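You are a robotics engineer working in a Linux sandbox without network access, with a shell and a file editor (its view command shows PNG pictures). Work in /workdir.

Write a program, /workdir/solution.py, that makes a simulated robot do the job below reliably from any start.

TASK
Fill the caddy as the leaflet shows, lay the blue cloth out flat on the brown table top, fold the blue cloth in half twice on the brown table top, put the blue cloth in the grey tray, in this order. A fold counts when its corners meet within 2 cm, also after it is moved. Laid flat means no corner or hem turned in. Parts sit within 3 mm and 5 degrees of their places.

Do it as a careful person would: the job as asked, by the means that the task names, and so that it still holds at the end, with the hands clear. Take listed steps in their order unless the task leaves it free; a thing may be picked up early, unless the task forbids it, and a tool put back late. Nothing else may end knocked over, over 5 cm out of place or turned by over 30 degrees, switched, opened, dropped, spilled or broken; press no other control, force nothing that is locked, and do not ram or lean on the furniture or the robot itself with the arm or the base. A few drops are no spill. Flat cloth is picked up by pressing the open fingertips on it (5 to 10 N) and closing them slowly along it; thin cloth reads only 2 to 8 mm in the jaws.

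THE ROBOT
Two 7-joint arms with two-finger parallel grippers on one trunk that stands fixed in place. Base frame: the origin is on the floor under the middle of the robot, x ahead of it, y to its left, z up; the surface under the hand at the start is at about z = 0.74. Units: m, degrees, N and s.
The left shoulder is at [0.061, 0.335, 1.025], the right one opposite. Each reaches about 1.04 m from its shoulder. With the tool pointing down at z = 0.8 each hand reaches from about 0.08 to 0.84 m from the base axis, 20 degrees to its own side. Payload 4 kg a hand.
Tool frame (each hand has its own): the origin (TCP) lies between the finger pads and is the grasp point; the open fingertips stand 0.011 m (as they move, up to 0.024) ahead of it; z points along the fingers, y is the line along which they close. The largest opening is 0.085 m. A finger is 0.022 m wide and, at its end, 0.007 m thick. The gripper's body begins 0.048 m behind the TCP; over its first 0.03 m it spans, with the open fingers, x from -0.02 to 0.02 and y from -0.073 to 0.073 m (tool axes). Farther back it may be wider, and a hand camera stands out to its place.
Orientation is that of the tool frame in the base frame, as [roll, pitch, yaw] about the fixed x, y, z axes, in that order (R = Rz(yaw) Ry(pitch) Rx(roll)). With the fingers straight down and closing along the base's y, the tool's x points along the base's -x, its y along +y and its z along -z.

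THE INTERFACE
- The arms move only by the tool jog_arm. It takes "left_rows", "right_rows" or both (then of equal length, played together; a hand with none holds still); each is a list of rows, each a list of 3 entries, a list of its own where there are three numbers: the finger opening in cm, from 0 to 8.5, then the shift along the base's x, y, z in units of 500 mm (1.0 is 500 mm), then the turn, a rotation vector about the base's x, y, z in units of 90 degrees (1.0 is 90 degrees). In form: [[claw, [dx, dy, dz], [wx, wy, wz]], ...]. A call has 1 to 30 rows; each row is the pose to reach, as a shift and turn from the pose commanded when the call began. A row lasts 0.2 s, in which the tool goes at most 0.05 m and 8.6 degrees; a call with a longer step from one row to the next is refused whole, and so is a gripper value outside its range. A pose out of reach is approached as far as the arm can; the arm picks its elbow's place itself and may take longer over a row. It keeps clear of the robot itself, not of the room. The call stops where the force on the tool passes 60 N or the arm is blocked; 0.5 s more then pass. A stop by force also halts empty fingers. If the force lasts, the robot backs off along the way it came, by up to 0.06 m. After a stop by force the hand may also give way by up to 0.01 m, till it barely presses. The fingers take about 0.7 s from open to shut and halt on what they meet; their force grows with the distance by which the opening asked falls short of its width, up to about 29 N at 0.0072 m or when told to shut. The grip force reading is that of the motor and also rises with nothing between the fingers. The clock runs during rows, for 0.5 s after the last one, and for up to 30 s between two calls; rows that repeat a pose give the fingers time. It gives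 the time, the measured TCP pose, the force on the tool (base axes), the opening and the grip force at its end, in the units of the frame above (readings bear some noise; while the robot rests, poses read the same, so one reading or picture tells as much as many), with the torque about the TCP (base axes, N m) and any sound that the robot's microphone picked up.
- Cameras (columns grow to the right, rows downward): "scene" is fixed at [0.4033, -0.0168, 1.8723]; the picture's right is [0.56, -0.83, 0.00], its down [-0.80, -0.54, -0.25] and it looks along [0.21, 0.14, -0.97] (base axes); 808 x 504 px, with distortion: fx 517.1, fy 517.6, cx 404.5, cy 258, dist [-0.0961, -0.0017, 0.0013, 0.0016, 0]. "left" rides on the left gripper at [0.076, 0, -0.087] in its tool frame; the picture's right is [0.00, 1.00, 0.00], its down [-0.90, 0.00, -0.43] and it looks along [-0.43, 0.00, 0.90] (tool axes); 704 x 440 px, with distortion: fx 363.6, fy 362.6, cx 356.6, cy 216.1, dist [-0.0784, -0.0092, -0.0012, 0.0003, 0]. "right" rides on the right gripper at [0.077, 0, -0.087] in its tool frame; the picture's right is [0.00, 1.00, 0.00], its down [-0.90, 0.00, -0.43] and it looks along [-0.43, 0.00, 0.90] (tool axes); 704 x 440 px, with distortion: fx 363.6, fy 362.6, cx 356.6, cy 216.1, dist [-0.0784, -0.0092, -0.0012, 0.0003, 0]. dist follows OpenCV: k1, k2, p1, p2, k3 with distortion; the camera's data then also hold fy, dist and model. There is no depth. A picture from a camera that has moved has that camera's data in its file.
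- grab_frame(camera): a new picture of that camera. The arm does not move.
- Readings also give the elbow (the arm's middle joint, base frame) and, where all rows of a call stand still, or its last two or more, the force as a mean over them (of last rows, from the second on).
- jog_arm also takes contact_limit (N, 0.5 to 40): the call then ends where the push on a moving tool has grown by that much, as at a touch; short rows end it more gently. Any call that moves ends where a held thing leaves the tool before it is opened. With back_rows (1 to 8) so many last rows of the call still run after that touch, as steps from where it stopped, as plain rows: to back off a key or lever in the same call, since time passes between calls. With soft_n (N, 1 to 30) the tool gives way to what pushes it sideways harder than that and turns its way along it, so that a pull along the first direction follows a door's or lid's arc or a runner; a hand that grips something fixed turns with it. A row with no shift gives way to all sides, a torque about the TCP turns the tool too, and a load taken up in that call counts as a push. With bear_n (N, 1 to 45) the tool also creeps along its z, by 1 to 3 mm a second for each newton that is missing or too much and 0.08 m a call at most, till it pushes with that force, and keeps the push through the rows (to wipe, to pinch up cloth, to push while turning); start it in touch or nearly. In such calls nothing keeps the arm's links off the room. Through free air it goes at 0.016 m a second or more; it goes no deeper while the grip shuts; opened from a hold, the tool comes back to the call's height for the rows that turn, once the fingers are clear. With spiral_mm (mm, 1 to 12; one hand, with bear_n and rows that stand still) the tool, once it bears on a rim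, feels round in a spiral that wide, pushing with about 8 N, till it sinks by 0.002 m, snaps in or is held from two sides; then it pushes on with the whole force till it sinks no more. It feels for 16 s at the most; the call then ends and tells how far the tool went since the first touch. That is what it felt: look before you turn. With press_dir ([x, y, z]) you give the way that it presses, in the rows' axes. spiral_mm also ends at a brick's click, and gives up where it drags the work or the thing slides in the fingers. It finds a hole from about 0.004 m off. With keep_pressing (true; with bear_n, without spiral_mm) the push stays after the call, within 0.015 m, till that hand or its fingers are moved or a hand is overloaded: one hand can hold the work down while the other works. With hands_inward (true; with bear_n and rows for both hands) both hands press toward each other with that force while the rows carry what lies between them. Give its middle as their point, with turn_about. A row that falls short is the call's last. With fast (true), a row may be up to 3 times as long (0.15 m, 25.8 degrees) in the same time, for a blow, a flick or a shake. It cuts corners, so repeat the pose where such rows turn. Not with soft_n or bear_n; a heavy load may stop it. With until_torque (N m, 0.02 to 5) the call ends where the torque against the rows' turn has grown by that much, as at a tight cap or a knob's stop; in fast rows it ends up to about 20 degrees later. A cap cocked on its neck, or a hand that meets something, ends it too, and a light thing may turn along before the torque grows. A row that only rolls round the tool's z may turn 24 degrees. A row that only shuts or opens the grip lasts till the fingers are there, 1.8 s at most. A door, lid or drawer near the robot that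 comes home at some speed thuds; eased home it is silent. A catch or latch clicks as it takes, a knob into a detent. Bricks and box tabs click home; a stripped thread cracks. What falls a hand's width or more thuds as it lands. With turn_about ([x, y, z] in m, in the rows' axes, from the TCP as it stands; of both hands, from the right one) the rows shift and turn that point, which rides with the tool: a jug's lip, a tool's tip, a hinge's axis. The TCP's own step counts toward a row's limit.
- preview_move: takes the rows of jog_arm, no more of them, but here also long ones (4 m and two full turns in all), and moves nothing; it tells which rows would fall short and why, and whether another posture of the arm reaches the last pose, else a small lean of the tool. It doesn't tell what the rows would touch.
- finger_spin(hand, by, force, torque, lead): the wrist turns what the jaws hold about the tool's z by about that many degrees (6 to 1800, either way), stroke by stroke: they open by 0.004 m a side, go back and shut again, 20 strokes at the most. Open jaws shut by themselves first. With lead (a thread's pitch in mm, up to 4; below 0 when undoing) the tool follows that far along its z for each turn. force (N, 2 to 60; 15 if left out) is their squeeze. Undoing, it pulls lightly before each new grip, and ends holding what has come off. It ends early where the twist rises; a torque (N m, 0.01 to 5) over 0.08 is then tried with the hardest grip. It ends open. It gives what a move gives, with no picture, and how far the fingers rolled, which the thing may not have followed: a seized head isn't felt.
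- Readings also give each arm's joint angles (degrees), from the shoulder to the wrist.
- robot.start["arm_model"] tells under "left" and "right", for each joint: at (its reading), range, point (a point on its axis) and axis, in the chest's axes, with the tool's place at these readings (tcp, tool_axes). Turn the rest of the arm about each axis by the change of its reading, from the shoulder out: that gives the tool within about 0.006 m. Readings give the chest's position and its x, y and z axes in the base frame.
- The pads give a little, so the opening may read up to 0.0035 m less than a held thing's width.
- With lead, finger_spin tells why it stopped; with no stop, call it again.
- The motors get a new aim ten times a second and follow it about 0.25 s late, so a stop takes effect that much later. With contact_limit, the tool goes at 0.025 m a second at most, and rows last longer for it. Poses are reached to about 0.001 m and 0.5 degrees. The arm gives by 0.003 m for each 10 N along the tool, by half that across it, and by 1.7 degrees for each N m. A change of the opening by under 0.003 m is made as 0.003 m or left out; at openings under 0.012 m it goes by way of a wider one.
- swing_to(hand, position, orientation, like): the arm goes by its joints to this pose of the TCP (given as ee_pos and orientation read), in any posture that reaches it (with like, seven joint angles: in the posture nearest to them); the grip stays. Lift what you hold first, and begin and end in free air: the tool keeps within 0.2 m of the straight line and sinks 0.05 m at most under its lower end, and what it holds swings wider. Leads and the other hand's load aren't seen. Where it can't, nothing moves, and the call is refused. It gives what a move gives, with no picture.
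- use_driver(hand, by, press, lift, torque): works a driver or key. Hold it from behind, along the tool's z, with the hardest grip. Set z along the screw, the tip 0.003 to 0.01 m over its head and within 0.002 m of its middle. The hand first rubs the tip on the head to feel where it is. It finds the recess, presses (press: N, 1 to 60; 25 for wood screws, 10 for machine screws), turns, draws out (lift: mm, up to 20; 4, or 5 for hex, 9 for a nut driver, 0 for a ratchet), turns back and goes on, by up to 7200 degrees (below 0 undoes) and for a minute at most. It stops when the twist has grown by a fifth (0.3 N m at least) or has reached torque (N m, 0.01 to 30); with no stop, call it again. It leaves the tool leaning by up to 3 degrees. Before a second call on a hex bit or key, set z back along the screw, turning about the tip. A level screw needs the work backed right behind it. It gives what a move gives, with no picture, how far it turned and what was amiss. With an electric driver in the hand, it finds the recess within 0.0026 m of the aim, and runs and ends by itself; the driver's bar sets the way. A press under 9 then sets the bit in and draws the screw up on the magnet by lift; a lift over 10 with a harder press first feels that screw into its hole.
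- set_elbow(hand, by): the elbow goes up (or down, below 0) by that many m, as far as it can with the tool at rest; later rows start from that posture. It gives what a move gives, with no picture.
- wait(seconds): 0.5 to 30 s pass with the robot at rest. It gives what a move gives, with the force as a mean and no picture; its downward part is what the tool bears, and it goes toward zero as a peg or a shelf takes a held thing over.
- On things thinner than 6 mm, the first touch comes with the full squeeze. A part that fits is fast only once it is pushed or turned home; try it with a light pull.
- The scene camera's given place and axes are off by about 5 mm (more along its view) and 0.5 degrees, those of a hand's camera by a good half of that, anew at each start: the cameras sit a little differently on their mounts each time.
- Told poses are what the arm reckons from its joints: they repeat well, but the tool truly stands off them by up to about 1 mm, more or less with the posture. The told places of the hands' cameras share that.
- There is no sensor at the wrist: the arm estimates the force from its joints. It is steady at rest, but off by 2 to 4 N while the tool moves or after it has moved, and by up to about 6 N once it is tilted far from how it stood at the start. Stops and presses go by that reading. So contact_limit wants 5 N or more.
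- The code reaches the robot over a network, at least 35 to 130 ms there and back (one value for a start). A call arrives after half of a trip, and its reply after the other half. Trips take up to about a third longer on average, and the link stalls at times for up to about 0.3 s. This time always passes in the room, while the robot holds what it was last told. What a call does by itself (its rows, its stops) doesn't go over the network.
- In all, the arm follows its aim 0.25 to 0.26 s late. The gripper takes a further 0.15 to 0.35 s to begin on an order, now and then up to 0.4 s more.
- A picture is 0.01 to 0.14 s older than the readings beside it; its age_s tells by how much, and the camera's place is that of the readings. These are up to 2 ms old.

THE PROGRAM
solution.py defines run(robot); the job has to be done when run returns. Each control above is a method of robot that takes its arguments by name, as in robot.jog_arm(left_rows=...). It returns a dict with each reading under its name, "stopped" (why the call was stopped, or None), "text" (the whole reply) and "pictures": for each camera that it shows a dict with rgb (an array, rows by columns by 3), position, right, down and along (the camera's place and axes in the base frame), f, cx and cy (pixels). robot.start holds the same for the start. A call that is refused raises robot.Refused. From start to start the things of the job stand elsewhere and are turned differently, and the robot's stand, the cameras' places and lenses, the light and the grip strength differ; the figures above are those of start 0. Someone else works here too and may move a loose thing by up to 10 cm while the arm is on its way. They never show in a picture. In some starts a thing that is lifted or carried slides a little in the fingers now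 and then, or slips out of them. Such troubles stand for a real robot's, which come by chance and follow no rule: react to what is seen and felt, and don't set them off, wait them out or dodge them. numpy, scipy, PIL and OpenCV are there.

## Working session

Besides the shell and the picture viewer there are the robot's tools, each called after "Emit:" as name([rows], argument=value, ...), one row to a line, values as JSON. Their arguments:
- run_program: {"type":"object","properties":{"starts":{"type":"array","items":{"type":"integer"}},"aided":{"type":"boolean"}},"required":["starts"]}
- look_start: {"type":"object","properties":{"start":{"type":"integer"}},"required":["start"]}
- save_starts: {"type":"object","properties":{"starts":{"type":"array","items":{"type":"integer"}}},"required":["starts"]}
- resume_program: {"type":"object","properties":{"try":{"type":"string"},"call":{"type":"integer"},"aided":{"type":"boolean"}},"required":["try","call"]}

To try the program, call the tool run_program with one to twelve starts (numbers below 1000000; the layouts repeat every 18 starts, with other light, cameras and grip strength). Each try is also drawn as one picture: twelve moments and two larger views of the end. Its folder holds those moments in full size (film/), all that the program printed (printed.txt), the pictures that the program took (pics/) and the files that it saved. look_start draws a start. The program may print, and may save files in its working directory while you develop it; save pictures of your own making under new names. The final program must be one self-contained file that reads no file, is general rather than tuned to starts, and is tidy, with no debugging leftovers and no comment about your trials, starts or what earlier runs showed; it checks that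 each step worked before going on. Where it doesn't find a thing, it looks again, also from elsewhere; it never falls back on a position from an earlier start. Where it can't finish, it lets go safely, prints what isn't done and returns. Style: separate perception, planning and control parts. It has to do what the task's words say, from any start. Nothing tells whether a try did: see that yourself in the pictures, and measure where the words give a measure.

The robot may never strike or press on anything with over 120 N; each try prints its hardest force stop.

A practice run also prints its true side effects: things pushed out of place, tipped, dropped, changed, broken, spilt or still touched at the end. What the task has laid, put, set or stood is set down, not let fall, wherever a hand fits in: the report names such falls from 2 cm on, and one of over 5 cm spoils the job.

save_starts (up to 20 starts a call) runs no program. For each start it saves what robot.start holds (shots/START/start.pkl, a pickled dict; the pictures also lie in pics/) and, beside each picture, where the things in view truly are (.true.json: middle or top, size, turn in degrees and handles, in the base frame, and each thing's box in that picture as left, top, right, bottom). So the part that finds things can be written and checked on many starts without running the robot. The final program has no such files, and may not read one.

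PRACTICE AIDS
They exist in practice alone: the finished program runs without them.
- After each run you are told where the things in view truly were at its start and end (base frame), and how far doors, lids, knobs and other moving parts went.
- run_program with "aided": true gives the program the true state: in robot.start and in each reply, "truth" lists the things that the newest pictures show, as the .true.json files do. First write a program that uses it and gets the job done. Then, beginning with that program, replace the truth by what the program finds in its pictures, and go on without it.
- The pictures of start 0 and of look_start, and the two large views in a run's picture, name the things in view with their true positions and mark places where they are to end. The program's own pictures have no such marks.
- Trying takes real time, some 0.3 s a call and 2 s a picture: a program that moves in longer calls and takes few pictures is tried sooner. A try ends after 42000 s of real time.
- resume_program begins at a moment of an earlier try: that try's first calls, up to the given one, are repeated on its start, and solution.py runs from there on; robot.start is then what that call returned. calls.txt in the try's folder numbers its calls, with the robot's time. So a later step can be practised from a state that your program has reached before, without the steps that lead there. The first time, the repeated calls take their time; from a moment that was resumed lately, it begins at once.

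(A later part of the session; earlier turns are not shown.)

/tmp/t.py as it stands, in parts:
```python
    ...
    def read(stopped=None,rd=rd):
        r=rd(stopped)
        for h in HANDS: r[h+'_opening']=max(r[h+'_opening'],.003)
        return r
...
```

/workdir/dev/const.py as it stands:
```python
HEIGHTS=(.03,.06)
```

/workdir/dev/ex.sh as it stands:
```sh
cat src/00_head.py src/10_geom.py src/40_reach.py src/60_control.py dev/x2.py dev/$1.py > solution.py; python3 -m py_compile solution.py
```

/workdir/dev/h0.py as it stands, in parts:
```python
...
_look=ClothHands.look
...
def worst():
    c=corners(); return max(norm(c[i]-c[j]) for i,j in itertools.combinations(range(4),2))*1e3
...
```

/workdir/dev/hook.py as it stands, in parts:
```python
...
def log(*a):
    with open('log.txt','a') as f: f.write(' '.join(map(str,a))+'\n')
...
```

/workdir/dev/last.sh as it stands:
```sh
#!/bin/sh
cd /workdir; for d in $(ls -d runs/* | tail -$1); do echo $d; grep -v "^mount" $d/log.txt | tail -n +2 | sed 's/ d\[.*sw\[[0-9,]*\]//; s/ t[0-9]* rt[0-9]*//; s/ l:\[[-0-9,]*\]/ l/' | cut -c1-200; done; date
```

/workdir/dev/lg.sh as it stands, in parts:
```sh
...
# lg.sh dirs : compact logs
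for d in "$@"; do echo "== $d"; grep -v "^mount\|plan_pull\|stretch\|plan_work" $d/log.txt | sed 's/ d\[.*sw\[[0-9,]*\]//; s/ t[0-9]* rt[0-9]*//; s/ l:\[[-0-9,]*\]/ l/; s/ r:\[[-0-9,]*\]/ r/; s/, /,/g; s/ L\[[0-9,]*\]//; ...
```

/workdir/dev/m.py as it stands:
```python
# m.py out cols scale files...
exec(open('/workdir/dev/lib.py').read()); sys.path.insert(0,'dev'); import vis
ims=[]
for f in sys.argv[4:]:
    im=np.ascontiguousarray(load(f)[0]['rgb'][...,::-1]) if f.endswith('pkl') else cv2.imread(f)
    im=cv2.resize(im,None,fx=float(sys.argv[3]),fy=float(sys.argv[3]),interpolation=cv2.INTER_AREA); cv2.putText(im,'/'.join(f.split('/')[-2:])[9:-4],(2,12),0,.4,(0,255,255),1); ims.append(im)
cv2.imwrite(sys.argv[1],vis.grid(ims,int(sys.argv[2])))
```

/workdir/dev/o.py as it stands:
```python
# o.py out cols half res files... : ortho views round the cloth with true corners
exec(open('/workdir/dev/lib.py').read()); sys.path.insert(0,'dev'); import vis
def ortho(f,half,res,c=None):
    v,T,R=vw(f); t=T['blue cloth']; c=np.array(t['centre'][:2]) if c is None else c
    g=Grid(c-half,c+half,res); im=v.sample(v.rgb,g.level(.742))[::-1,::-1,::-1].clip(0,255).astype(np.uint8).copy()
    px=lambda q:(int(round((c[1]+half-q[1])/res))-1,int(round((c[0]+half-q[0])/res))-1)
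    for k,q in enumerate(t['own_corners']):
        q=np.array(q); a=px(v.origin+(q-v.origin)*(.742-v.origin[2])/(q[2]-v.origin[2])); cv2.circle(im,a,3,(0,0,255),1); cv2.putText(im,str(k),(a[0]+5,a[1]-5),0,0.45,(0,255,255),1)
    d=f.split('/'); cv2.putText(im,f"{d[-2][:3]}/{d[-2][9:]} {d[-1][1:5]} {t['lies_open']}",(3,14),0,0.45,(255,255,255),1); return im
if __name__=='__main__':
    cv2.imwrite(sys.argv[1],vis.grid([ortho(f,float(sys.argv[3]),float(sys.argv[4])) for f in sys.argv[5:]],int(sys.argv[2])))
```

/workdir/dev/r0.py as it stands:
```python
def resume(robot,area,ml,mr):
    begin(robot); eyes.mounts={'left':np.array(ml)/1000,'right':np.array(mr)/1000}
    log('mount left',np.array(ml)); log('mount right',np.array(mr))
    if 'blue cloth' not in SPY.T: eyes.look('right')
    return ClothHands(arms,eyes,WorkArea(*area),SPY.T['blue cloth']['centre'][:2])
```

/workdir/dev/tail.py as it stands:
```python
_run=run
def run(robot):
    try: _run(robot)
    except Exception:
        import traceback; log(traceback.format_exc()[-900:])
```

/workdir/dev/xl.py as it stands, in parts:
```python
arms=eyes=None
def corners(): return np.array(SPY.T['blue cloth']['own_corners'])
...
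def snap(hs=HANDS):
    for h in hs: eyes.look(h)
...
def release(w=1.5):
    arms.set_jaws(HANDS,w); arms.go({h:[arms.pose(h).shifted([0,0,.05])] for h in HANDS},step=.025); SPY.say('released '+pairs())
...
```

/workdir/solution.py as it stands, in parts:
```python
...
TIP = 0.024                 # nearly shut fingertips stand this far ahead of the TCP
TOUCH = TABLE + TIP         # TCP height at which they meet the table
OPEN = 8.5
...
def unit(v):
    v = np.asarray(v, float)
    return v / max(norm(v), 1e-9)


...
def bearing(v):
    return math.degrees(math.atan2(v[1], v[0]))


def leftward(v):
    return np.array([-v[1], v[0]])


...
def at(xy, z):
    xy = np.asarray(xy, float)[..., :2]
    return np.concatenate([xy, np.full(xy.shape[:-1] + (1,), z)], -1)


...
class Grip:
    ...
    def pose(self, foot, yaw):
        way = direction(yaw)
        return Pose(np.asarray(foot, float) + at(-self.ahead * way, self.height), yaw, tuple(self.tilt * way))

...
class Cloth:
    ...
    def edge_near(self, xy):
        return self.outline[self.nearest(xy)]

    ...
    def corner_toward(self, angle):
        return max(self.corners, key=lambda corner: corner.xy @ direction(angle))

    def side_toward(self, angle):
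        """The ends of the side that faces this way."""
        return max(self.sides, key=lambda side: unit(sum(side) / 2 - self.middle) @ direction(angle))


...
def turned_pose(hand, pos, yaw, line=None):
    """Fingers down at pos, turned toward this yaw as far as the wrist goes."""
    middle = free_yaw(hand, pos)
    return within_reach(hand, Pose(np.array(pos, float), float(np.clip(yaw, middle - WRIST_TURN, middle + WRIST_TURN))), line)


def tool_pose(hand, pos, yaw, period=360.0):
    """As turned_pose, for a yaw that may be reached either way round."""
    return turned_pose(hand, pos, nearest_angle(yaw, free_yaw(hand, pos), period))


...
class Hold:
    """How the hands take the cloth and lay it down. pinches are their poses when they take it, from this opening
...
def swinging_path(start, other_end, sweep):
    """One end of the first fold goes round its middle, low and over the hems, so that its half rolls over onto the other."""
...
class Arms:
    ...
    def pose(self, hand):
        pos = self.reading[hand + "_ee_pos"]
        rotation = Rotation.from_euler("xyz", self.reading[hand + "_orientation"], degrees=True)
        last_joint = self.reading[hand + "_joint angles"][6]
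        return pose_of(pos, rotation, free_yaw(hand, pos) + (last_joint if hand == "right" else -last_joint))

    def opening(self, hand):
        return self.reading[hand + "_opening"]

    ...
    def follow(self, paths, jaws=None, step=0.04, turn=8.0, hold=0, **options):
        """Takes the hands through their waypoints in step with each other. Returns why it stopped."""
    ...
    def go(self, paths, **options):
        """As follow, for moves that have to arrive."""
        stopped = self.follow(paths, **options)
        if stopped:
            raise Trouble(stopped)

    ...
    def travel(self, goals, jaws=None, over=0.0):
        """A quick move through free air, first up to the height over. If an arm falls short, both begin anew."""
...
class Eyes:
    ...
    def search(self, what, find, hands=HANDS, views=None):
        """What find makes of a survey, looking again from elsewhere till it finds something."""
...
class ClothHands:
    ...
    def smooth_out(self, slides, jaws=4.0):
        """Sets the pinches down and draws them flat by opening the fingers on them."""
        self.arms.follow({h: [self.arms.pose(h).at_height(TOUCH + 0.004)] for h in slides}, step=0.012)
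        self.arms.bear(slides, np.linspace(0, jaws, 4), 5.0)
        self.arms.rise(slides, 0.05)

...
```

View /workdir/tmp/a.png

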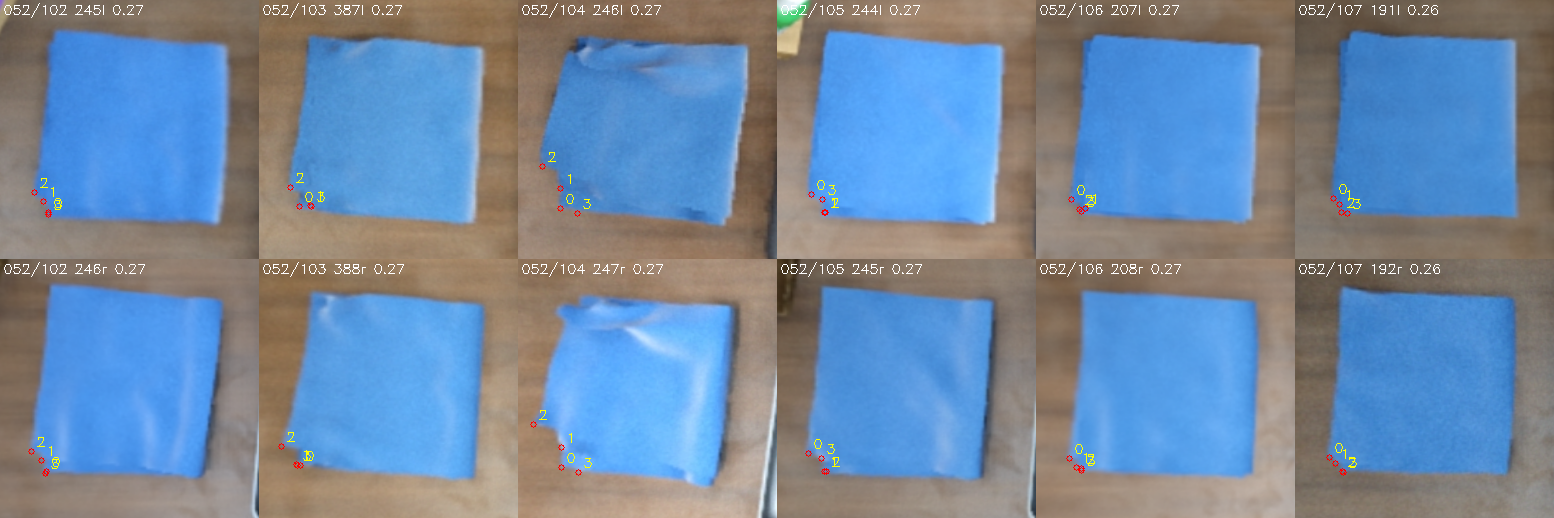

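View /workdir/tmp/b.png

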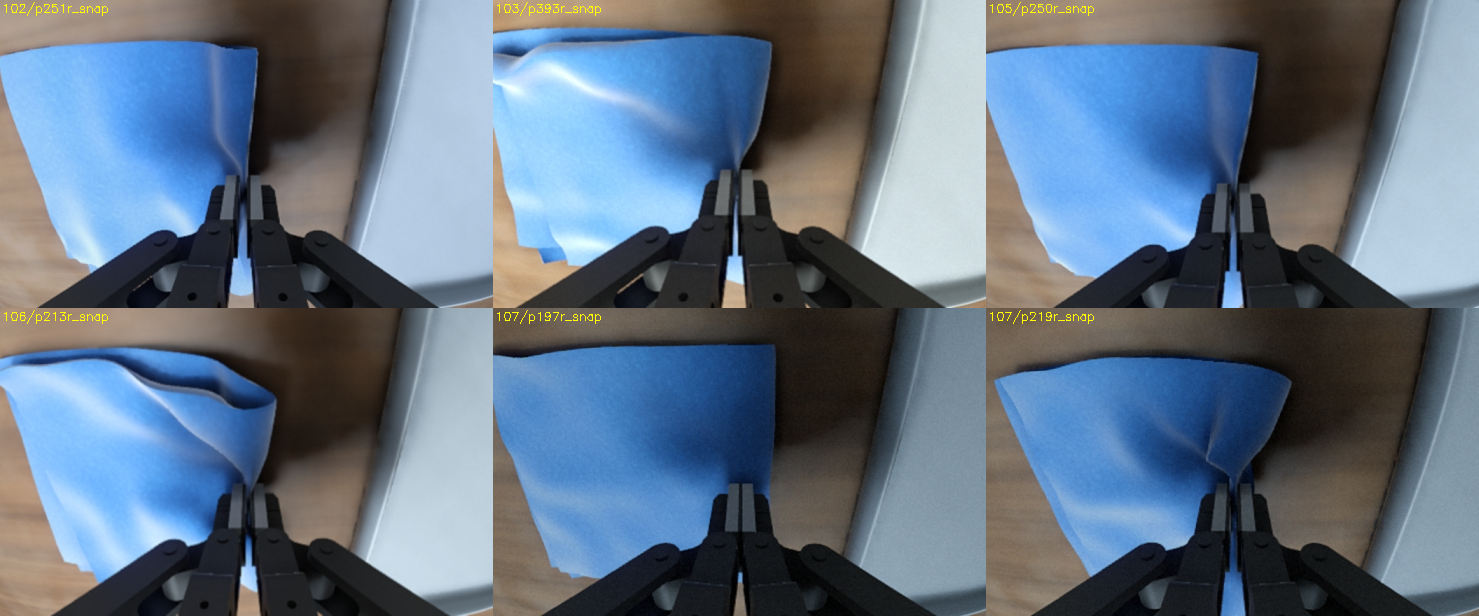

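```bash
cd /workdir && sed -n '148,158p' runs/052_start107/calls.txt | cut -c1-150; grep "mount\|work_area\|fold_place" runs/052_start107/log.txt
cat > dev/mk.sh <<'E'
#!/bin/sh
# mk.sh NAME... : dev build; without truth it is the plain program
cd /workdir; F=""; for n in "$@"; do F="$F dev/$n.py"; done
cat src/*.py dev/hook.py dev/xl.py $F dev/tail.py > tmp/full.py; python3 dev/names.py tmp/full.py
cat dev/hook.py dev/xl.py $F dev/tail.py > tmp/devpart.py
python3 - <<'P'
import glob
s=''.join(open(f).read() for f in sorted(glob.glob('src/*.py')))
open('solution.py','w').write(s+'\n\nDEV = '+repr(open('tmp/devpart.py').read())+'''
plain_run = run


def run(robot):
    if "truth" not in robot.start:
        return plain_run(robot)
    globals()["run"] = plain_run
    exec(DEV, globals())
    globals()["run"](robot)
''')
P
E
cat > dev/k6.py <<'E'
def rel4(tag):
    c=corners(); log(' ',tag,str(((c-[*c[:,:2].mean(0),.74])*1e3).round().astype(int).tolist()).replace(' ',''),f"worst {worst():.0f} top {SPY.T['blue cloth']['top_z']*1e3-740:.0f} o{arms.opening('right')*1e3:.1f} open {SPY.T['blue cloth']['lies_open']}")
def drag(H,hold,out,spread):
    p=arms.pose('right'); D=.12
    why=arms.follow({'right':[turned_pose('right',at(p.xy+d*out,TOUCH+z),p.yaw) for d,z in ((.015,.035),(.04,.045),(.08,.036),(D-.03,.012),(D,.004))]},step=.025); rel4('dragged '+str(why or ''))
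    if spread: H.smooth_out({'right':-np.array(hold.drift)[:2]},spread)
    else: H.release(['right'])
    rel4('released'); arms.travel({'right':tool_pose('right',at(np.array(SPY.T['blue cloth']['centre'][:2])+[.05,0],.9),-180)},OPEN,over=.85); snap(['right'])
def variant(H,cloth,kind,*a):
    p,q=cloth.side_toward(270); out=-leftward(unit(q-p)); mid=cloth.edge_near((p+q)/2); spread=0
    if kind=='scoop':
        bite,outside,push,lean=a; jaws=bite+outside
        P=tool_pose('right',at(mid+(jaws/2-bite+TIP*math.sin(math.radians(lean)))*out,TOUCH),bearing(out)-90); P=replace(P,lean=tuple(-lean*out))
        hold=Hold({'right':P},{},0,0,jaws=100*jaws,push=push,drift=at(-jaws/2*out,0)); spread=100*jaws if outside<0 else 0
    elif kind=='along':
        inset,jaws,push=a; hold=Hold({'right':tool_pose('right',at(mid-inset*out,TOUCH),bearing(out))},{},0,0,jaws=jaws,push=push); spread=jaws
    elif kind=='corner':
        inset,jaws,push=a; k=cloth.corner_toward(-45); out=-k.inward
        hold=Hold({'right':tool_pose('right',at(k.xy-inset*out,TOUCH),bearing(out)+180)},{},0,0,jaws=jaws,push=push); spread=jaws
    got=ClothHands_take(H,hold); rel4('taken '+str((kind,)+a)); snap(['right'])
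    if got: drag(H,hold,out,spread)
def run(robot):
    H=resume(robot,AREA,ML,MR); o=arms.pose('left').xy
    H.release(['left']); arms.travel({'left':tool_pose('left',[o[0]-.1,o[1]+.2,1.0],-90)},OPEN)
    arms.go({'right':swinging_path(arms.pose('right'),o+SHIFT,SWEEP)},step=.025); rel4(f'swung {SWEEP} {SHIFT}'); H.release(['right'])
    H.whereabouts=o-[.05,.06]; cloth=_look(H); rel4('fold2')
    for V in VARIANTS:
        variant(H,cloth,*V)
        if V is not VARIANTS[-1]: H.whereabouts=np.array(SPY.T['blue cloth']['centre'][:2]); cloth=_look(H)
E
sed -i 's/^after(ClothHands,.take.,True)/ClothHands_take=ClothHands.take; &/' dev/h0.py
cat > dev/v.sh <<'E'
#!/bin/sh
# v.sh 'python constants' names...
cd /workdir; cat dev/state.py > dev/const.py; echo "$1" >> dev/const.py; shift; sh dev/mk.sh h0 r0 const "$@"
E
python3 - <<'E'
import re
L=open('/workdir/runs/052_start107/log.txt').read(); m=dict((h,[float(x) for x in v.split()]) for h,v in re.findall(r'mount (\w+) \[(.*)\]',L)); a=[round(float(x),3) for x in re.search(r'edge=([\d.]+), right=([-\d.]+), left=([-\d.]+)',L).groups()]
open('/workdir/dev/state.py','w').write(f"AREA={a}; ML={m['left']}; MR={m['right']}; SHIFT=[0,0]; SWEEP=180\n")
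E
cat dev/state.py; sh dev/v.sh "VARIANTS=[('corner',.02,3.8,10.)]" k6
```

```text
148 229.9 s grab_frame
149 230.0 s grab_frame
150 232.3 s jog_arm
151 234.7 s jog_arm
152 239.3 s jog_arm
153 239.3 s grab_frame
154 239.4 s grab_frame
155 240.6 s jog_arm
156 241.7 s jog_arm
157 244.6 s jog_arm
158 246.9 s jog_arm
mount left [ 0.51  1.15  0.84 -0.07  0.48  1.17]
mount right [ 0.57  0.97  2.76  0.01 -1.    3.81]
   plan_work_area WorkArea(edge=0.24500000000000005, right=-0.34799999999999975, left=0.20400000000000074)
   plan_fold_place [0.56 0.  ]
AREA=[0.245, -0.348, 0.204]; ML=[0.51, 1.15, 0.84, -0.07, 0.48, 1.17]; MR=[0.57, 0.97, 2.76, 0.01, -1.0, 3.81]; SHIFT=[0,0]; SWEEP=180
```

Emit:
resume_program(try="runs/052_start107", call=154, aided=true)

```text
start 107: the program ran to its end; ended at 282 s after 22 calls; force stops 0; side effects: none; picture: runs/053_start107/film.png
truly, at the start (base frame, m): cleaning caddy middle [0.591, 0.309, 0.755], turned 84.0 degrees; screen cleaner middle [0.315, 0.405, 0.791], turned -58.0 degrees; dusting brush middle [0.564, 0.484, 0.783], turned 49.0 degrees; swab tube middle [0.424, 0.272, 0.782], turned -29.0 degrees; putty tub middle [0.474, 0.339, 0.769], turned 178.0 degrees; blue cloth middle [0.524, 0.104, 0.758], its own corners [[0.426, 0.16, 0.75], [0.46, 0.113, 0.741], [0.545, 0.004, 0.741], [0.573, 0.146, 0.753]], 26% lying open; brown table top top [0.64, -0.18, 0.74], turned -90.0 degrees; cloth tray top [0.463, -0.182, 0.744], turned -86.0 degrees; grey tray middle [0.463, -0.182, 0.752], turned -86.0 degrees; teal patch lead middle [0.608, 0.653, 0.743]; caddy leaflet middle [0.834, 0.257, 0.873], turned -91.0 degrees; teal plug middle [0.718, 0.633, 0.746], turned -90.0 degrees; teal plug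 middle [0.718, 0.673, 0.746], turned -90.0 degrees; white spacer middle [0.39, -0.36, 0.751], turned -90.0 degrees; black usb lead middle [0.622, 0.741, 0.743]
truly, at the end (base frame, m): cleaning caddy middle [0.591, 0.31, 0.755], turned 84.0 degrees; screen cleaner middle [0.582, 0.237, 0.799], turned 13.0 degrees; dusting brush middle [0.588, 0.284, 0.791], turned 115.0 degrees; swab tube middle [0.592, 0.328, 0.79], turned 67.0 degrees; putty tub middle [0.598, 0.38, 0.777], turned -97.0 degrees; blue cloth middle [0.599, 0.002, 0.743], its own corners [[0.527, 0.07, 0.745], [0.528, 0.06, 0.746], [0.521, 0.068, 0.741], [0.521, 0.064, 0.744]], 26% lying open; brown table top top [0.64, -0.18, 0.74], turned -90.0 degrees; cloth tray top [0.783, -0.183, 0.744], turned -90.0 degrees; grey tray middle [0.783, -0.183, 0.752], turned -90.0 degrees; caddy leaflet middle [0.834, 0.257, 0.873], turned -91.0 degrees; white spacer middle [0.465, -0.36, 0.751], turned -90.0 degrees; teal patch lead middle [0.608, 0.653, 0.743]
```

```bash
cd /workdir && sh dev/last.sh 1
```

```text
runs/053_start107
  fold2 [[2,4,5],[-2,-2,5],[0,1,1],[0,-3,4]] worst 7 top 14 o84.8 open 0.27
  taken ('corner', 0.02, 3.8, 10.0) [[2,4,5],[3,-5,6],[-2,2,1],[-2,-2,4]] worst 10 top 27 o2.0 open 0.25
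  dragged  [[4,5,5],[3,-6,6],[-3,3,1],[-3,-1,4]] worst 12 top 23 o2.0 open 0.26
  released [[3,5,5],[4,-6,6],[-3,3,1],[-3,-2,4]] worst 12 top 22 o37.6 open 0.26
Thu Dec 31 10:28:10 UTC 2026
```

```bash
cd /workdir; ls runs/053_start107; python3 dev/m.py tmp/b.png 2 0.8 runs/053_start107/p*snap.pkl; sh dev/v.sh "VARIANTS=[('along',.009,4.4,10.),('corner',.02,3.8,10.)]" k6
```

```text
calls.txt
film
film.png
log.txt
p010l_look.pkl
p011r_look.pkl
p016r_snap.pkl
p022r_snap.pkl
pics
printed.txt
solution.py
```

View /workdir/tmp/b.png

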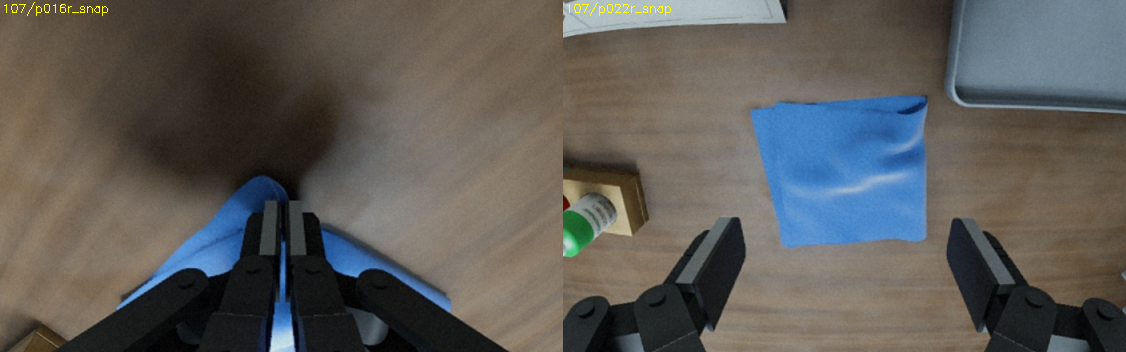

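Emit:
resume_program(try="runs/052_start107", call=154, aided=true)

```text
start 107: the program ran to its end; ended at 309 s after 37 calls; force stops 0; side effects: none; picture: runs/054_start107/film.png
truly, at the start (base frame, m): cleaning caddy middle [0.591, 0.309, 0.755], turned 84.0 degrees; screen cleaner middle [0.315, 0.405, 0.791], turned -58.0 degrees; dusting brush middle [0.564, 0.484, 0.783], turned 49.0 degrees; swab tube middle [0.424, 0.272, 0.782], turned -29.0 degrees; putty tub middle [0.474, 0.339, 0.769], turned 178.0 degrees; blue cloth middle [0.524, 0.104, 0.758], its own corners [[0.426, 0.16, 0.75], [0.46, 0.113, 0.741], [0.545, 0.004, 0.741], [0.573, 0.146, 0.753]], 26% lying open; brown table top top [0.64, -0.18, 0.74], turned -90.0 degrees; cloth tray top [0.463, -0.182, 0.744], turned -86.0 degrees; grey tray middle [0.463, -0.182, 0.752], turned -86.0 degrees; teal patch lead middle [0.608, 0.653, 0.743]; caddy leaflet middle [0.834, 0.257, 0.873], turned -91.0 degrees; teal plug middle [0.718, 0.633, 0.746], turned -90.0 degrees; teal plug middle [0.718, 0.673, 0.746], turned -90.0 degrees; white spacer middle [0.39, -0.36, 0.751], turned -90.0 degrees; black usb lead middle [0.622, 0.741, 0.743]
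truly, at the end (base frame, m): cleaning caddy middle [0.591, 0.31, 0.755], turned 84.0 degrees; screen cleaner middle [0.582, 0.237, 0.799], turned 13.0 degrees; dusting brush middle [0.588, 0.284, 0.791], turned 115.0 degrees; swab tube middle [0.592, 0.328, 0.79], turned 67.0 degrees; putty tub middle [0.598, 0.38, 0.777], turned -97.0 degrees; blue cloth middle [0.599, -0.113, 0.744], its own corners [[0.529, -0.043, 0.746], [0.522, -0.066, 0.747], [0.522, -0.046, 0.741], [0.521, -0.048, 0.745]], 26% lying open; brown table top top [0.64, -0.18, 0.74], turned -90.0 degrees; cloth tray top [0.794, -0.182, 0.744], turned -92.0 degrees; grey tray middle [0.794, -0.182, 0.752], turned -92.0 degrees; white spacer middle [0.465, -0.36, 0.751], turned -90.0 degrees; white spacer middle [0.465, -0.406, 0.751], turned -90.0 degrees; white spacer middle [0.39, -0.36, 0.751], turned -90.0 degrees; blue node board middle [0.58, -0.476, 0.765], turned -90.0 degrees; white spacer middle [0.465, -0.452, 0.751], turned -90.0 degrees; caddy leaflet middle [0.834, 0.257, 0.873], turned -91.0 degrees; white spacer middle [0.39, -0.406, 0.751], turned -90.0 degrees
```

```bash
cd /workdir && sh dev/last.sh 1; python3 dev/m.py tmp/b.png 2 0.7 $(ls -d runs/* | tail -1)/p*snap.pkl
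```

```text
runs/054_start107
  fold2 [[2,4,5],[-3,-3,5],[1,2,1],[1,-3,4]] worst 7 top 15 o84.8 open 0.26
  taken ('along', 0.009, 4.4, 10.0) [[1,7,5],[-1,-12,7],[1,4,1],[0,1,3]] worst 19 top 30 o2.0 open 0.24
  dragged  [[2,9,5],[-4,-18,7],[2,5,1],[1,3,4]] worst 28 top 46 o2.0 open 0.23
  released [[3,8,6],[-8,-13,6],[4,3,1],[2,2,4]] worst 23 top 19 o44.4 open 0.27
  taken ('corner', 0.02, 3.8, 10.0) [[3,8,5],[-2,-15,5],[0,4,1],[-1,3,5]] worst 24 top 29 o2.0 open 0.26
  dragged  [[6,8,6],[-1,-14,6],[-2,5,1],[-3,3,5]] worst 23 top 27 o2.0 open 0.26
  released [[5,8,6],[-2,-15,7],[-2,5,1],[-3,3,5]] worst 24 top 29 o38.0 open 0.26
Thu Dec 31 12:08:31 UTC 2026
```

View /workdir/tmp/b.png

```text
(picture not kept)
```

```bash
cd /workdir; sh dev/v.sh "VARIANTS=[('corner',.02,3.8,22.)]" k6
```

```text
(no output)
```

Emit:
resume_program(try="runs/052_start107", call=154, aided=true)

```text
start 107: the program ran to its end; ended at 283 s after 22 calls; force stops 0; side effects: none; picture: runs/055_start107/film.png
truly, at the start (base frame, m): cleaning caddy middle [0.591, 0.309, 0.755], turned 84.0 degrees; screen cleaner middle [0.315, 0.405, 0.791], turned -58.0 degrees; dusting brush middle [0.564, 0.484, 0.783], turned 49.0 degrees; swab tube middle [0.424, 0.272, 0.782], turned -29.0 degrees; putty tub middle [0.474, 0.339, 0.769], turned 178.0 degrees; blue cloth middle [0.524, 0.104, 0.758], its own corners [[0.426, 0.16, 0.75], [0.46, 0.113, 0.741], [0.545, 0.004, 0.741], [0.573, 0.146, 0.753]], 26% lying open; brown table top top [0.64, -0.18, 0.74], turned -90.0 degrees; cloth tray top [0.463, -0.182, 0.744], turned -86.0 degrees; grey tray middle [0.463, -0.182, 0.752], turned -86.0 degrees; teal patch lead middle [0.608, 0.653, 0.743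]; caddy leaflet middle [0.834, 0.257, 0.873], turned -91.0 degrees; teal plug middle [0.718, 0.633, 0.746], turned -90.0 degrees; teal plug middle [0.718, 0.673, 0.746], turned -90.0 degrees; white spacer middle [0.39, -0.36, 0.751], turned -90.0 degrees; black usb lead middle [0.622, 0.741, 0.743]
truly, at the end (base frame, m): cleaning caddy middle [0.591, 0.31, 0.755], turned 84.0 degrees; screen cleaner middle [0.582, 0.237, 0.799], turned 13.0 degrees; dusting brush middle [0.588, 0.284, 0.791], turned 115.0 degrees; swab tube middle [0.592, 0.328, 0.79], turned 67.0 degrees; putty tub middle [0.598, 0.38, 0.777], turned -97.0 degrees; blue cloth middle [0.592, -0.004, 0.743], its own corners [[0.521, 0.064, 0.745], [0.521, 0.056, 0.747], [0.515, 0.062, 0.741], [0.515, 0.058, 0.745]], 26% lying open; brown table top top [0.64, -0.18, 0.74], turned -90.0 degrees; cloth tray top [0.783, -0.183, 0.744], turned -90.0 degrees; grey tray middle [0.783, -0.183, 0.752], turned -90.0 degrees; caddy leaflet middle [0.834, 0.257, 0.873], turned -91.0 degrees; white spacer middle [0.465, -0.36, 0.751], turned -90.0 degrees; teal patch lead middle [0.608, 0.653, 0.743]
```

```bash
cd /workdir && sh dev/last.sh 1; sh dev/v.sh "VARIANTS=[('corner',.013,2.8,12.)]" k6
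```

```text
runs/055_start107
  fold2 [[2,4,5],[-2,-2,5],[0,1,1],[0,-3,4]] worst 7 top 14 o84.8 open 0.27
  taken ('corner', 0.02, 3.8, 22.0) [[2,4,4],[1,-4,5],[-1,2,1],[-1,-2,3]] worst 8 top 28 o2.0 open 0.23
  dragged  [[3,4,5],[3,-4,6],[-4,2,1],[-4,-2,4]] worst 10 top 22 o1.6 open 0.26
  released [[3,4,5],[3,-4,7],[-3,2,1],[-3,-2,5]] worst 10 top 19 o38.4 open 0.26
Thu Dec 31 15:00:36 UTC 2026
```

Emit:
resume_program(try="runs/052_start107", call=154, aided=true)

```text
start 107: the program ran to its end; ended at 272 s after 16 calls; force stops 0; side effects: screen cloth is still touched; picture: runs/056_start107/film.png
truly, at the start (base frame, m): cleaning caddy middle [0.591, 0.309, 0.755], turned 84.0 degrees; screen cleaner middle [0.315, 0.405, 0.791], turned -58.0 degrees; dusting brush middle [0.564, 0.484, 0.783], turned 49.0 degrees; swab tube middle [0.424, 0.272, 0.782], turned -29.0 degrees; putty tub middle [0.474, 0.339, 0.769], turned 178.0 degrees; blue cloth middle [0.524, 0.104, 0.758], its own corners [[0.426, 0.16, 0.75], [0.46, 0.113, 0.741], [0.545, 0.004, 0.741], [0.573, 0.146, 0.753]], 26% lying open; brown table top top [0.64, -0.18, 0.74], turned -90.0 degrees; cloth tray top [0.463, -0.182, 0.744], turned -86.0 degrees; grey tray middle [0.463, -0.182, 0.752], turned -86.0 degrees; teal patch lead middle [0.608, 0.653, 0.743]; caddy leaflet middle [0.834, 0.257, 0.873], turned -91.0 degrees; teal plug middle [0.718, 0.633, 0.746], turned -90.0 degrees; teal plug middle [0.718, 0.673, 0.746], turned -90.0 degrees; white spacer middle [0.39, -0.36, 0.751], turned -90.0 degrees; black usb lead middle [0.622, 0.741, 0.743]
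truly, at the end (base frame, m): cleaning caddy middle [0.591, 0.31, 0.755], turned 84.0 degrees; screen cleaner middle [0.582, 0.237, 0.799], turned 13.0 degrees; dusting brush middle [0.588, 0.284, 0.791], turned 115.0 degrees; swab tube middle [0.592, 0.328, 0.79], turned 67.0 degrees; putty tub middle [0.598, 0.38, 0.777], turned -97.0 degrees; blue cloth middle [0.502, 0.075, 0.743], its own corners [[0.433, 0.145, 0.745], [0.433, 0.139, 0.747], [0.428, 0.143, 0.741], [0.428, 0.139, 0.744]], 26% lying open; brown table top top [0.64, -0.18, 0.74], turned -90.0 degrees; cloth tray top [0.783, -0.183, 0.744], turned -90.0 degrees; grey tray middle [0.783, -0.183, 0.752], turned -90.0 degrees; caddy leaflet middle [0.834, 0.257, 0.873], turned -91.0 degrees; white spacer middle [0.465, -0.36, 0.751], turned -90.0 degrees; white spacer middle [0.39, -0.36, 0.751], turned -90.0 degrees; white spacer middle [0.465, -0.406, 0.751], turned -90.0 degrees; teal patch lead middle [0.608, 0.653, 0.743]
```

```bash
cd /workdir && sh dev/last.sh 1; python3 dev/m.py tmp/b.png 2 0.7 $(for d in $(ls -d runs/* | tail -2); do ls $d/p*snap.pkl; done)
```

```text
runs/056_start107
  fold2 [[2,3,5],[-1,-2,5],[0,1,1],[-1,-3,4]] worst 7 top 15 o84.8 open 0.27
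  taken ('corner', 0.013, 2.8, 12.0) [[3,3,5],[3,-3,7],[-3,1,1],[-3,-3,4]] worst 9 top 14 o0.0 open 0.26
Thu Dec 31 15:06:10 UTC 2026
```

View /workdir/tmp/b.png

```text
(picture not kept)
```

```bash
cd /workdir; R=runs/052_start; cat dev/passes.py | head -20; N=8 python3 dev/passes.py tmp/a.png 0.2 0.0021 ${R}103 ${R}104; python3 dev/o.py tmp/b.png 4 0.17 0.0009 ${R}103/p337l_look.pkl ${R}104/p196l_look.pkl ${R}104/p197r_look.pkl runs/055_start107/p010l_look.pkl; grep -v "^mount\|plan_" ${R}103/log.txt | sed 's/ d\[.*sw\[[0-9,]*\]//; s/ t[0-9]* rt[0-9]*//' | cut -c1-170 | head -56
```

```text
# montage of the cloth looks of runs: passes.py out half res run_dirs...
exec(open('/workdir/dev/lib.py').read()); sys.path.insert(0,'dev'); import vis,re
def looks(d):
    fs=sorted(glob.glob(d+'/p*_look.pkl')); out=[]
    for a,b in zip(fs,fs[1:]):
        na,nb=(int(os.path.basename(f)[1:4]) for f in(a,b))
        if nb==na+1 and os.path.basename(a)[4]=='l' and os.path.basename(b)[4]=='r': out.append((a,b))
    return out
def cell(a,b,half=0.2,res=0.002,which=0):
    (va,_,_),(vb,T,_)=vw(a),vw(b); V=[va,vb]; t=T['blue cloth']; c0=np.array(t['centre'][:2]); d=os.path.dirname(a)
    g=Grid(c0-half,c0+half,res); im=np.ascontiguousarray(V[which].sample(V[which].rgb,g.level(0.745))[::-1,::-1,::-1].astype(np.uint8))
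    px=lambda q:(int((c0[1]+half-q[1])/res),int((c0[0]+half-q[0])/res))
    nxt=[f for f in sorted(glob.glob(d+'/p*.pkl')) if f>b][:2]
    for f in nxt:
        if 'snap' in f and int(f.split('/p')[-1][:3])<int(b.split('/p')[-1][:3])+11:
            h='left' if f.split('/p')[-1][3]=='l' else 'right'; cv2.circle(im,px(load(f)[2][h+'_ee_pos']),4,(0,255,255) if h=='left' else (0,255,0),1)
    for k,q in enumerate(t['own_corners']): cv2.putText(im,str(k),tuple(np.add(px(q),(-3,4))),0,0.38,(0,0,255),1)
    cv2.putText(im,f"{d.split('start')[-1]}#{os.path.basename(a)[1:4]} {t['lies_open']}",(2,10),0,0.38,(0,255,255),1)
    return im
if __name__=='__main__':
LOOK sh 0.35 L[212,129,144,164] 01:75 #91 [[434,132,8],[466,64,1],[576,-29,4],[655,148,2]] 0.35
  take #101  l:c0[6,-26,36]o2.9y-89 r:c3[0,50,35]o0.0y-76 01:72
LOOK sh 0.38  #110 [[428,134,1],[459,60,1],[576,-29,4],[668,147,2]] 0.38
  take #115  l:c0[6,-23,34]o3.2y-95 r:c3[5,49,37]o0.0y-85 01:74
LOOK sh 0.40  #124 [[422,142,1],[454,59,1],[576,-29,4],[671,147,2]] 0.4
  take #129  l:c0[7,-27,35]o3.2y-95 r:c3[5,45,39]o0.0y-88 
LOOK sh 0.41  #138 [[411,138,1],[453,59,1],[576,-29,4],[675,149,2]] 0.42
  take #143  l:c0[-28,11,14]o4.3y-204 r:c3[5,48,37]o0.0y-89 01:72
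LOOK sh 0.42  #152 [[406,126,7],[456,57,1],[576,-29,5],[680,149,2]] 0.43
  take #156  l:c0[-21,1,22]o4.0y-179 r:c2[19,0,24]o2.4y-159 01:64
  stretch #160 0.327 13:44
  LAY way 180 n 5
  lay #162  l:c0[-22,2,23]o4.0y-225 r:c2[20,1,24]o2.4y-135 13:61
LOOK sh 0.46 13:61 #170 [[465,114,11],[592,-117,1],[472,-233,1],[644,-85,4]] 0.48
  take #174  l:c0[-31,-12,14]o2.4y-225 r:c3[10,13,31]o1.9y-143 13:63
  stretch #178 0.180 
  LAY way 0 n 6
  lay #180  l:c0[-31,-7,10]o2.4y-315 r:c3[9,13,27]o1.9y-180 
LOOK sh 0.82 D392,351 S[246,270,291,247] #189 [[681,120,11],[436,145,17],[368,-116,1],[659,-126,2]] 0.83
  take #194  l:c3[-9,-29,32]o1.9y-270 r:c2[11,10,34]o1.9y-274 
  stretch #198 0.205 
  LAY way 0 n 6
  lay #200  l:c3[-15,-31,26]o1.9y-180 r:c2[13,13,27]o1.9y-180 
LOOK sh 0.95 D417,362 S[276,277,290,261] #208 [[381,148,7],[387,-128,17],[662,-160,1],[641,129,2]] 0.95
  take #212  l:c0[11,-13,31]o1.9y-96 r:c3[19,14,36]o0.0y-106 
LOOK sh 0.94 D411,361 S[274,278,291,252] #220 [[389,147,4],[388,-127,17],[664,-159,1],[640,131,2]] 0.93
  take #224  l:c3[0,-11,28]o2.4y-166 r:c2[9,12,32]o1.9y-178 
  stretch #228 0.206 
  LAY way 0 n 6
  lay #230  l:c3[0,-11,26]o2.4y-180 r:c2[9,14,27]o1.9y-180 
LOOK sh 0.96 L[290,270,282,273] D416,376 S[281,275,288,277] #238 [[376,150,2],[381,-131,17],[654,-159,1],[652,129,4]] 0.96
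LOOK sh 0.95 L[280,275,287,272] D421,369 S[275,276,293,276] #245 [[378,147,1],[385,-127,17],[658,-167,1],[653,126,4]] 0.94
LOOK sh 0.97 L[285,268,290,284] D405,393 S[276,274,292,288] #252 [[382,144,1],[379,-132,17],[651,-159,1],[670,132,5]] 0.95
  take #262  l:c0[11,-13,31]o1.9y-93 r:c3[4,23,34]o1.2y-92 
  stretch #266 0.207 
  LAY way 0 n 6
  lay #268  l:c0[13,-14,27]o1.9y-180 r:c3[-8,30,27]o1.2y-180 
LOOK sh 0.95 L[292,273,259,282] D413,366 S[280,279,269,277] #276 [[659,128,3],[380,107,17],[374,-171,1],[642,-148,1]] 0.94
LOOK sh 0.94 L[291,272,259,288] D420,360 S[281,275,270,282] #283 [[664,134,4],[385,104,17],[374,-170,3],[643,-147,1]] 0.93
LOOK sh 0.91 D391,381 S[274,266,283,269] #290 [[656,121,4],[383,100,18],[390,-165,2],[672,-148,1]] 0.91
  take #295  l:c1[4,11,24]o1.9y-353 r:c2[-12,12,34]o1.9y-180 
  stretch #299 0.191 
  LAY way 180 n 5
  lay #301  l:c1[0,17,16]o1.9y-360 r:c2[-12,14,28]o1.9y-180 
LOOK sh 0.96 L[265,289,286,283] D403,388 S[276,267,288,289] #310 [[663,141,7],[388,124,15],[376,-142,1],[664,-148,8]] 0.95
LOOK sh 0.98 L[289,272,288,288] D416,387 S[283,274,291,290] #317 [[670,144,3],[388,124,15],[374,-149,1],[665,-146,8]] 0.97
LOOK sh 0.97 L[287,273,290,291] D406,397 S[281,273,290,293] #324 [[667,140,4],[387,126,15],[380,-147,1],[670,-153,8]] 0.97
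LOOK sh 0.99 L[275,288,292,290] D414,394 S[284,276,291,293] #331 [[671,142,4],[388,126,15],[377,-149,1],[668,-151,7]] 0.98
LOOK sh 0.99 L[289,274,294,292] D412,396 S[283,275,292,294] #338 [[672,140,4],[390,124,15],[380,-150,1],[672,-154,8]] 0.99
FOLD1
  take #343  l:[-130,121,130,-129]o1.9 r:[130,-121,-130,129]o1.9 
  LAY way 0 n 6
  lay #348  l:[131,123,131,127]o1.9 r:[-130,-122,-133,-129]o1.9 01:25 23:4
  F1 01:25 23:4 [[-132,148,1],[-124,130,16],[-133,-150,2],[-129,-150,1]]
  SW0 [[-131,16,1],[-124,-2,16],[-132,-281,2],[-128,-281,1]]
  SW12 [[-130,16,1],[-124,-1,16],[-157,-14,1],[-166,-38,5]] 01:23 02:40 03:65 12:39 13:57 23:26 o1.9
```

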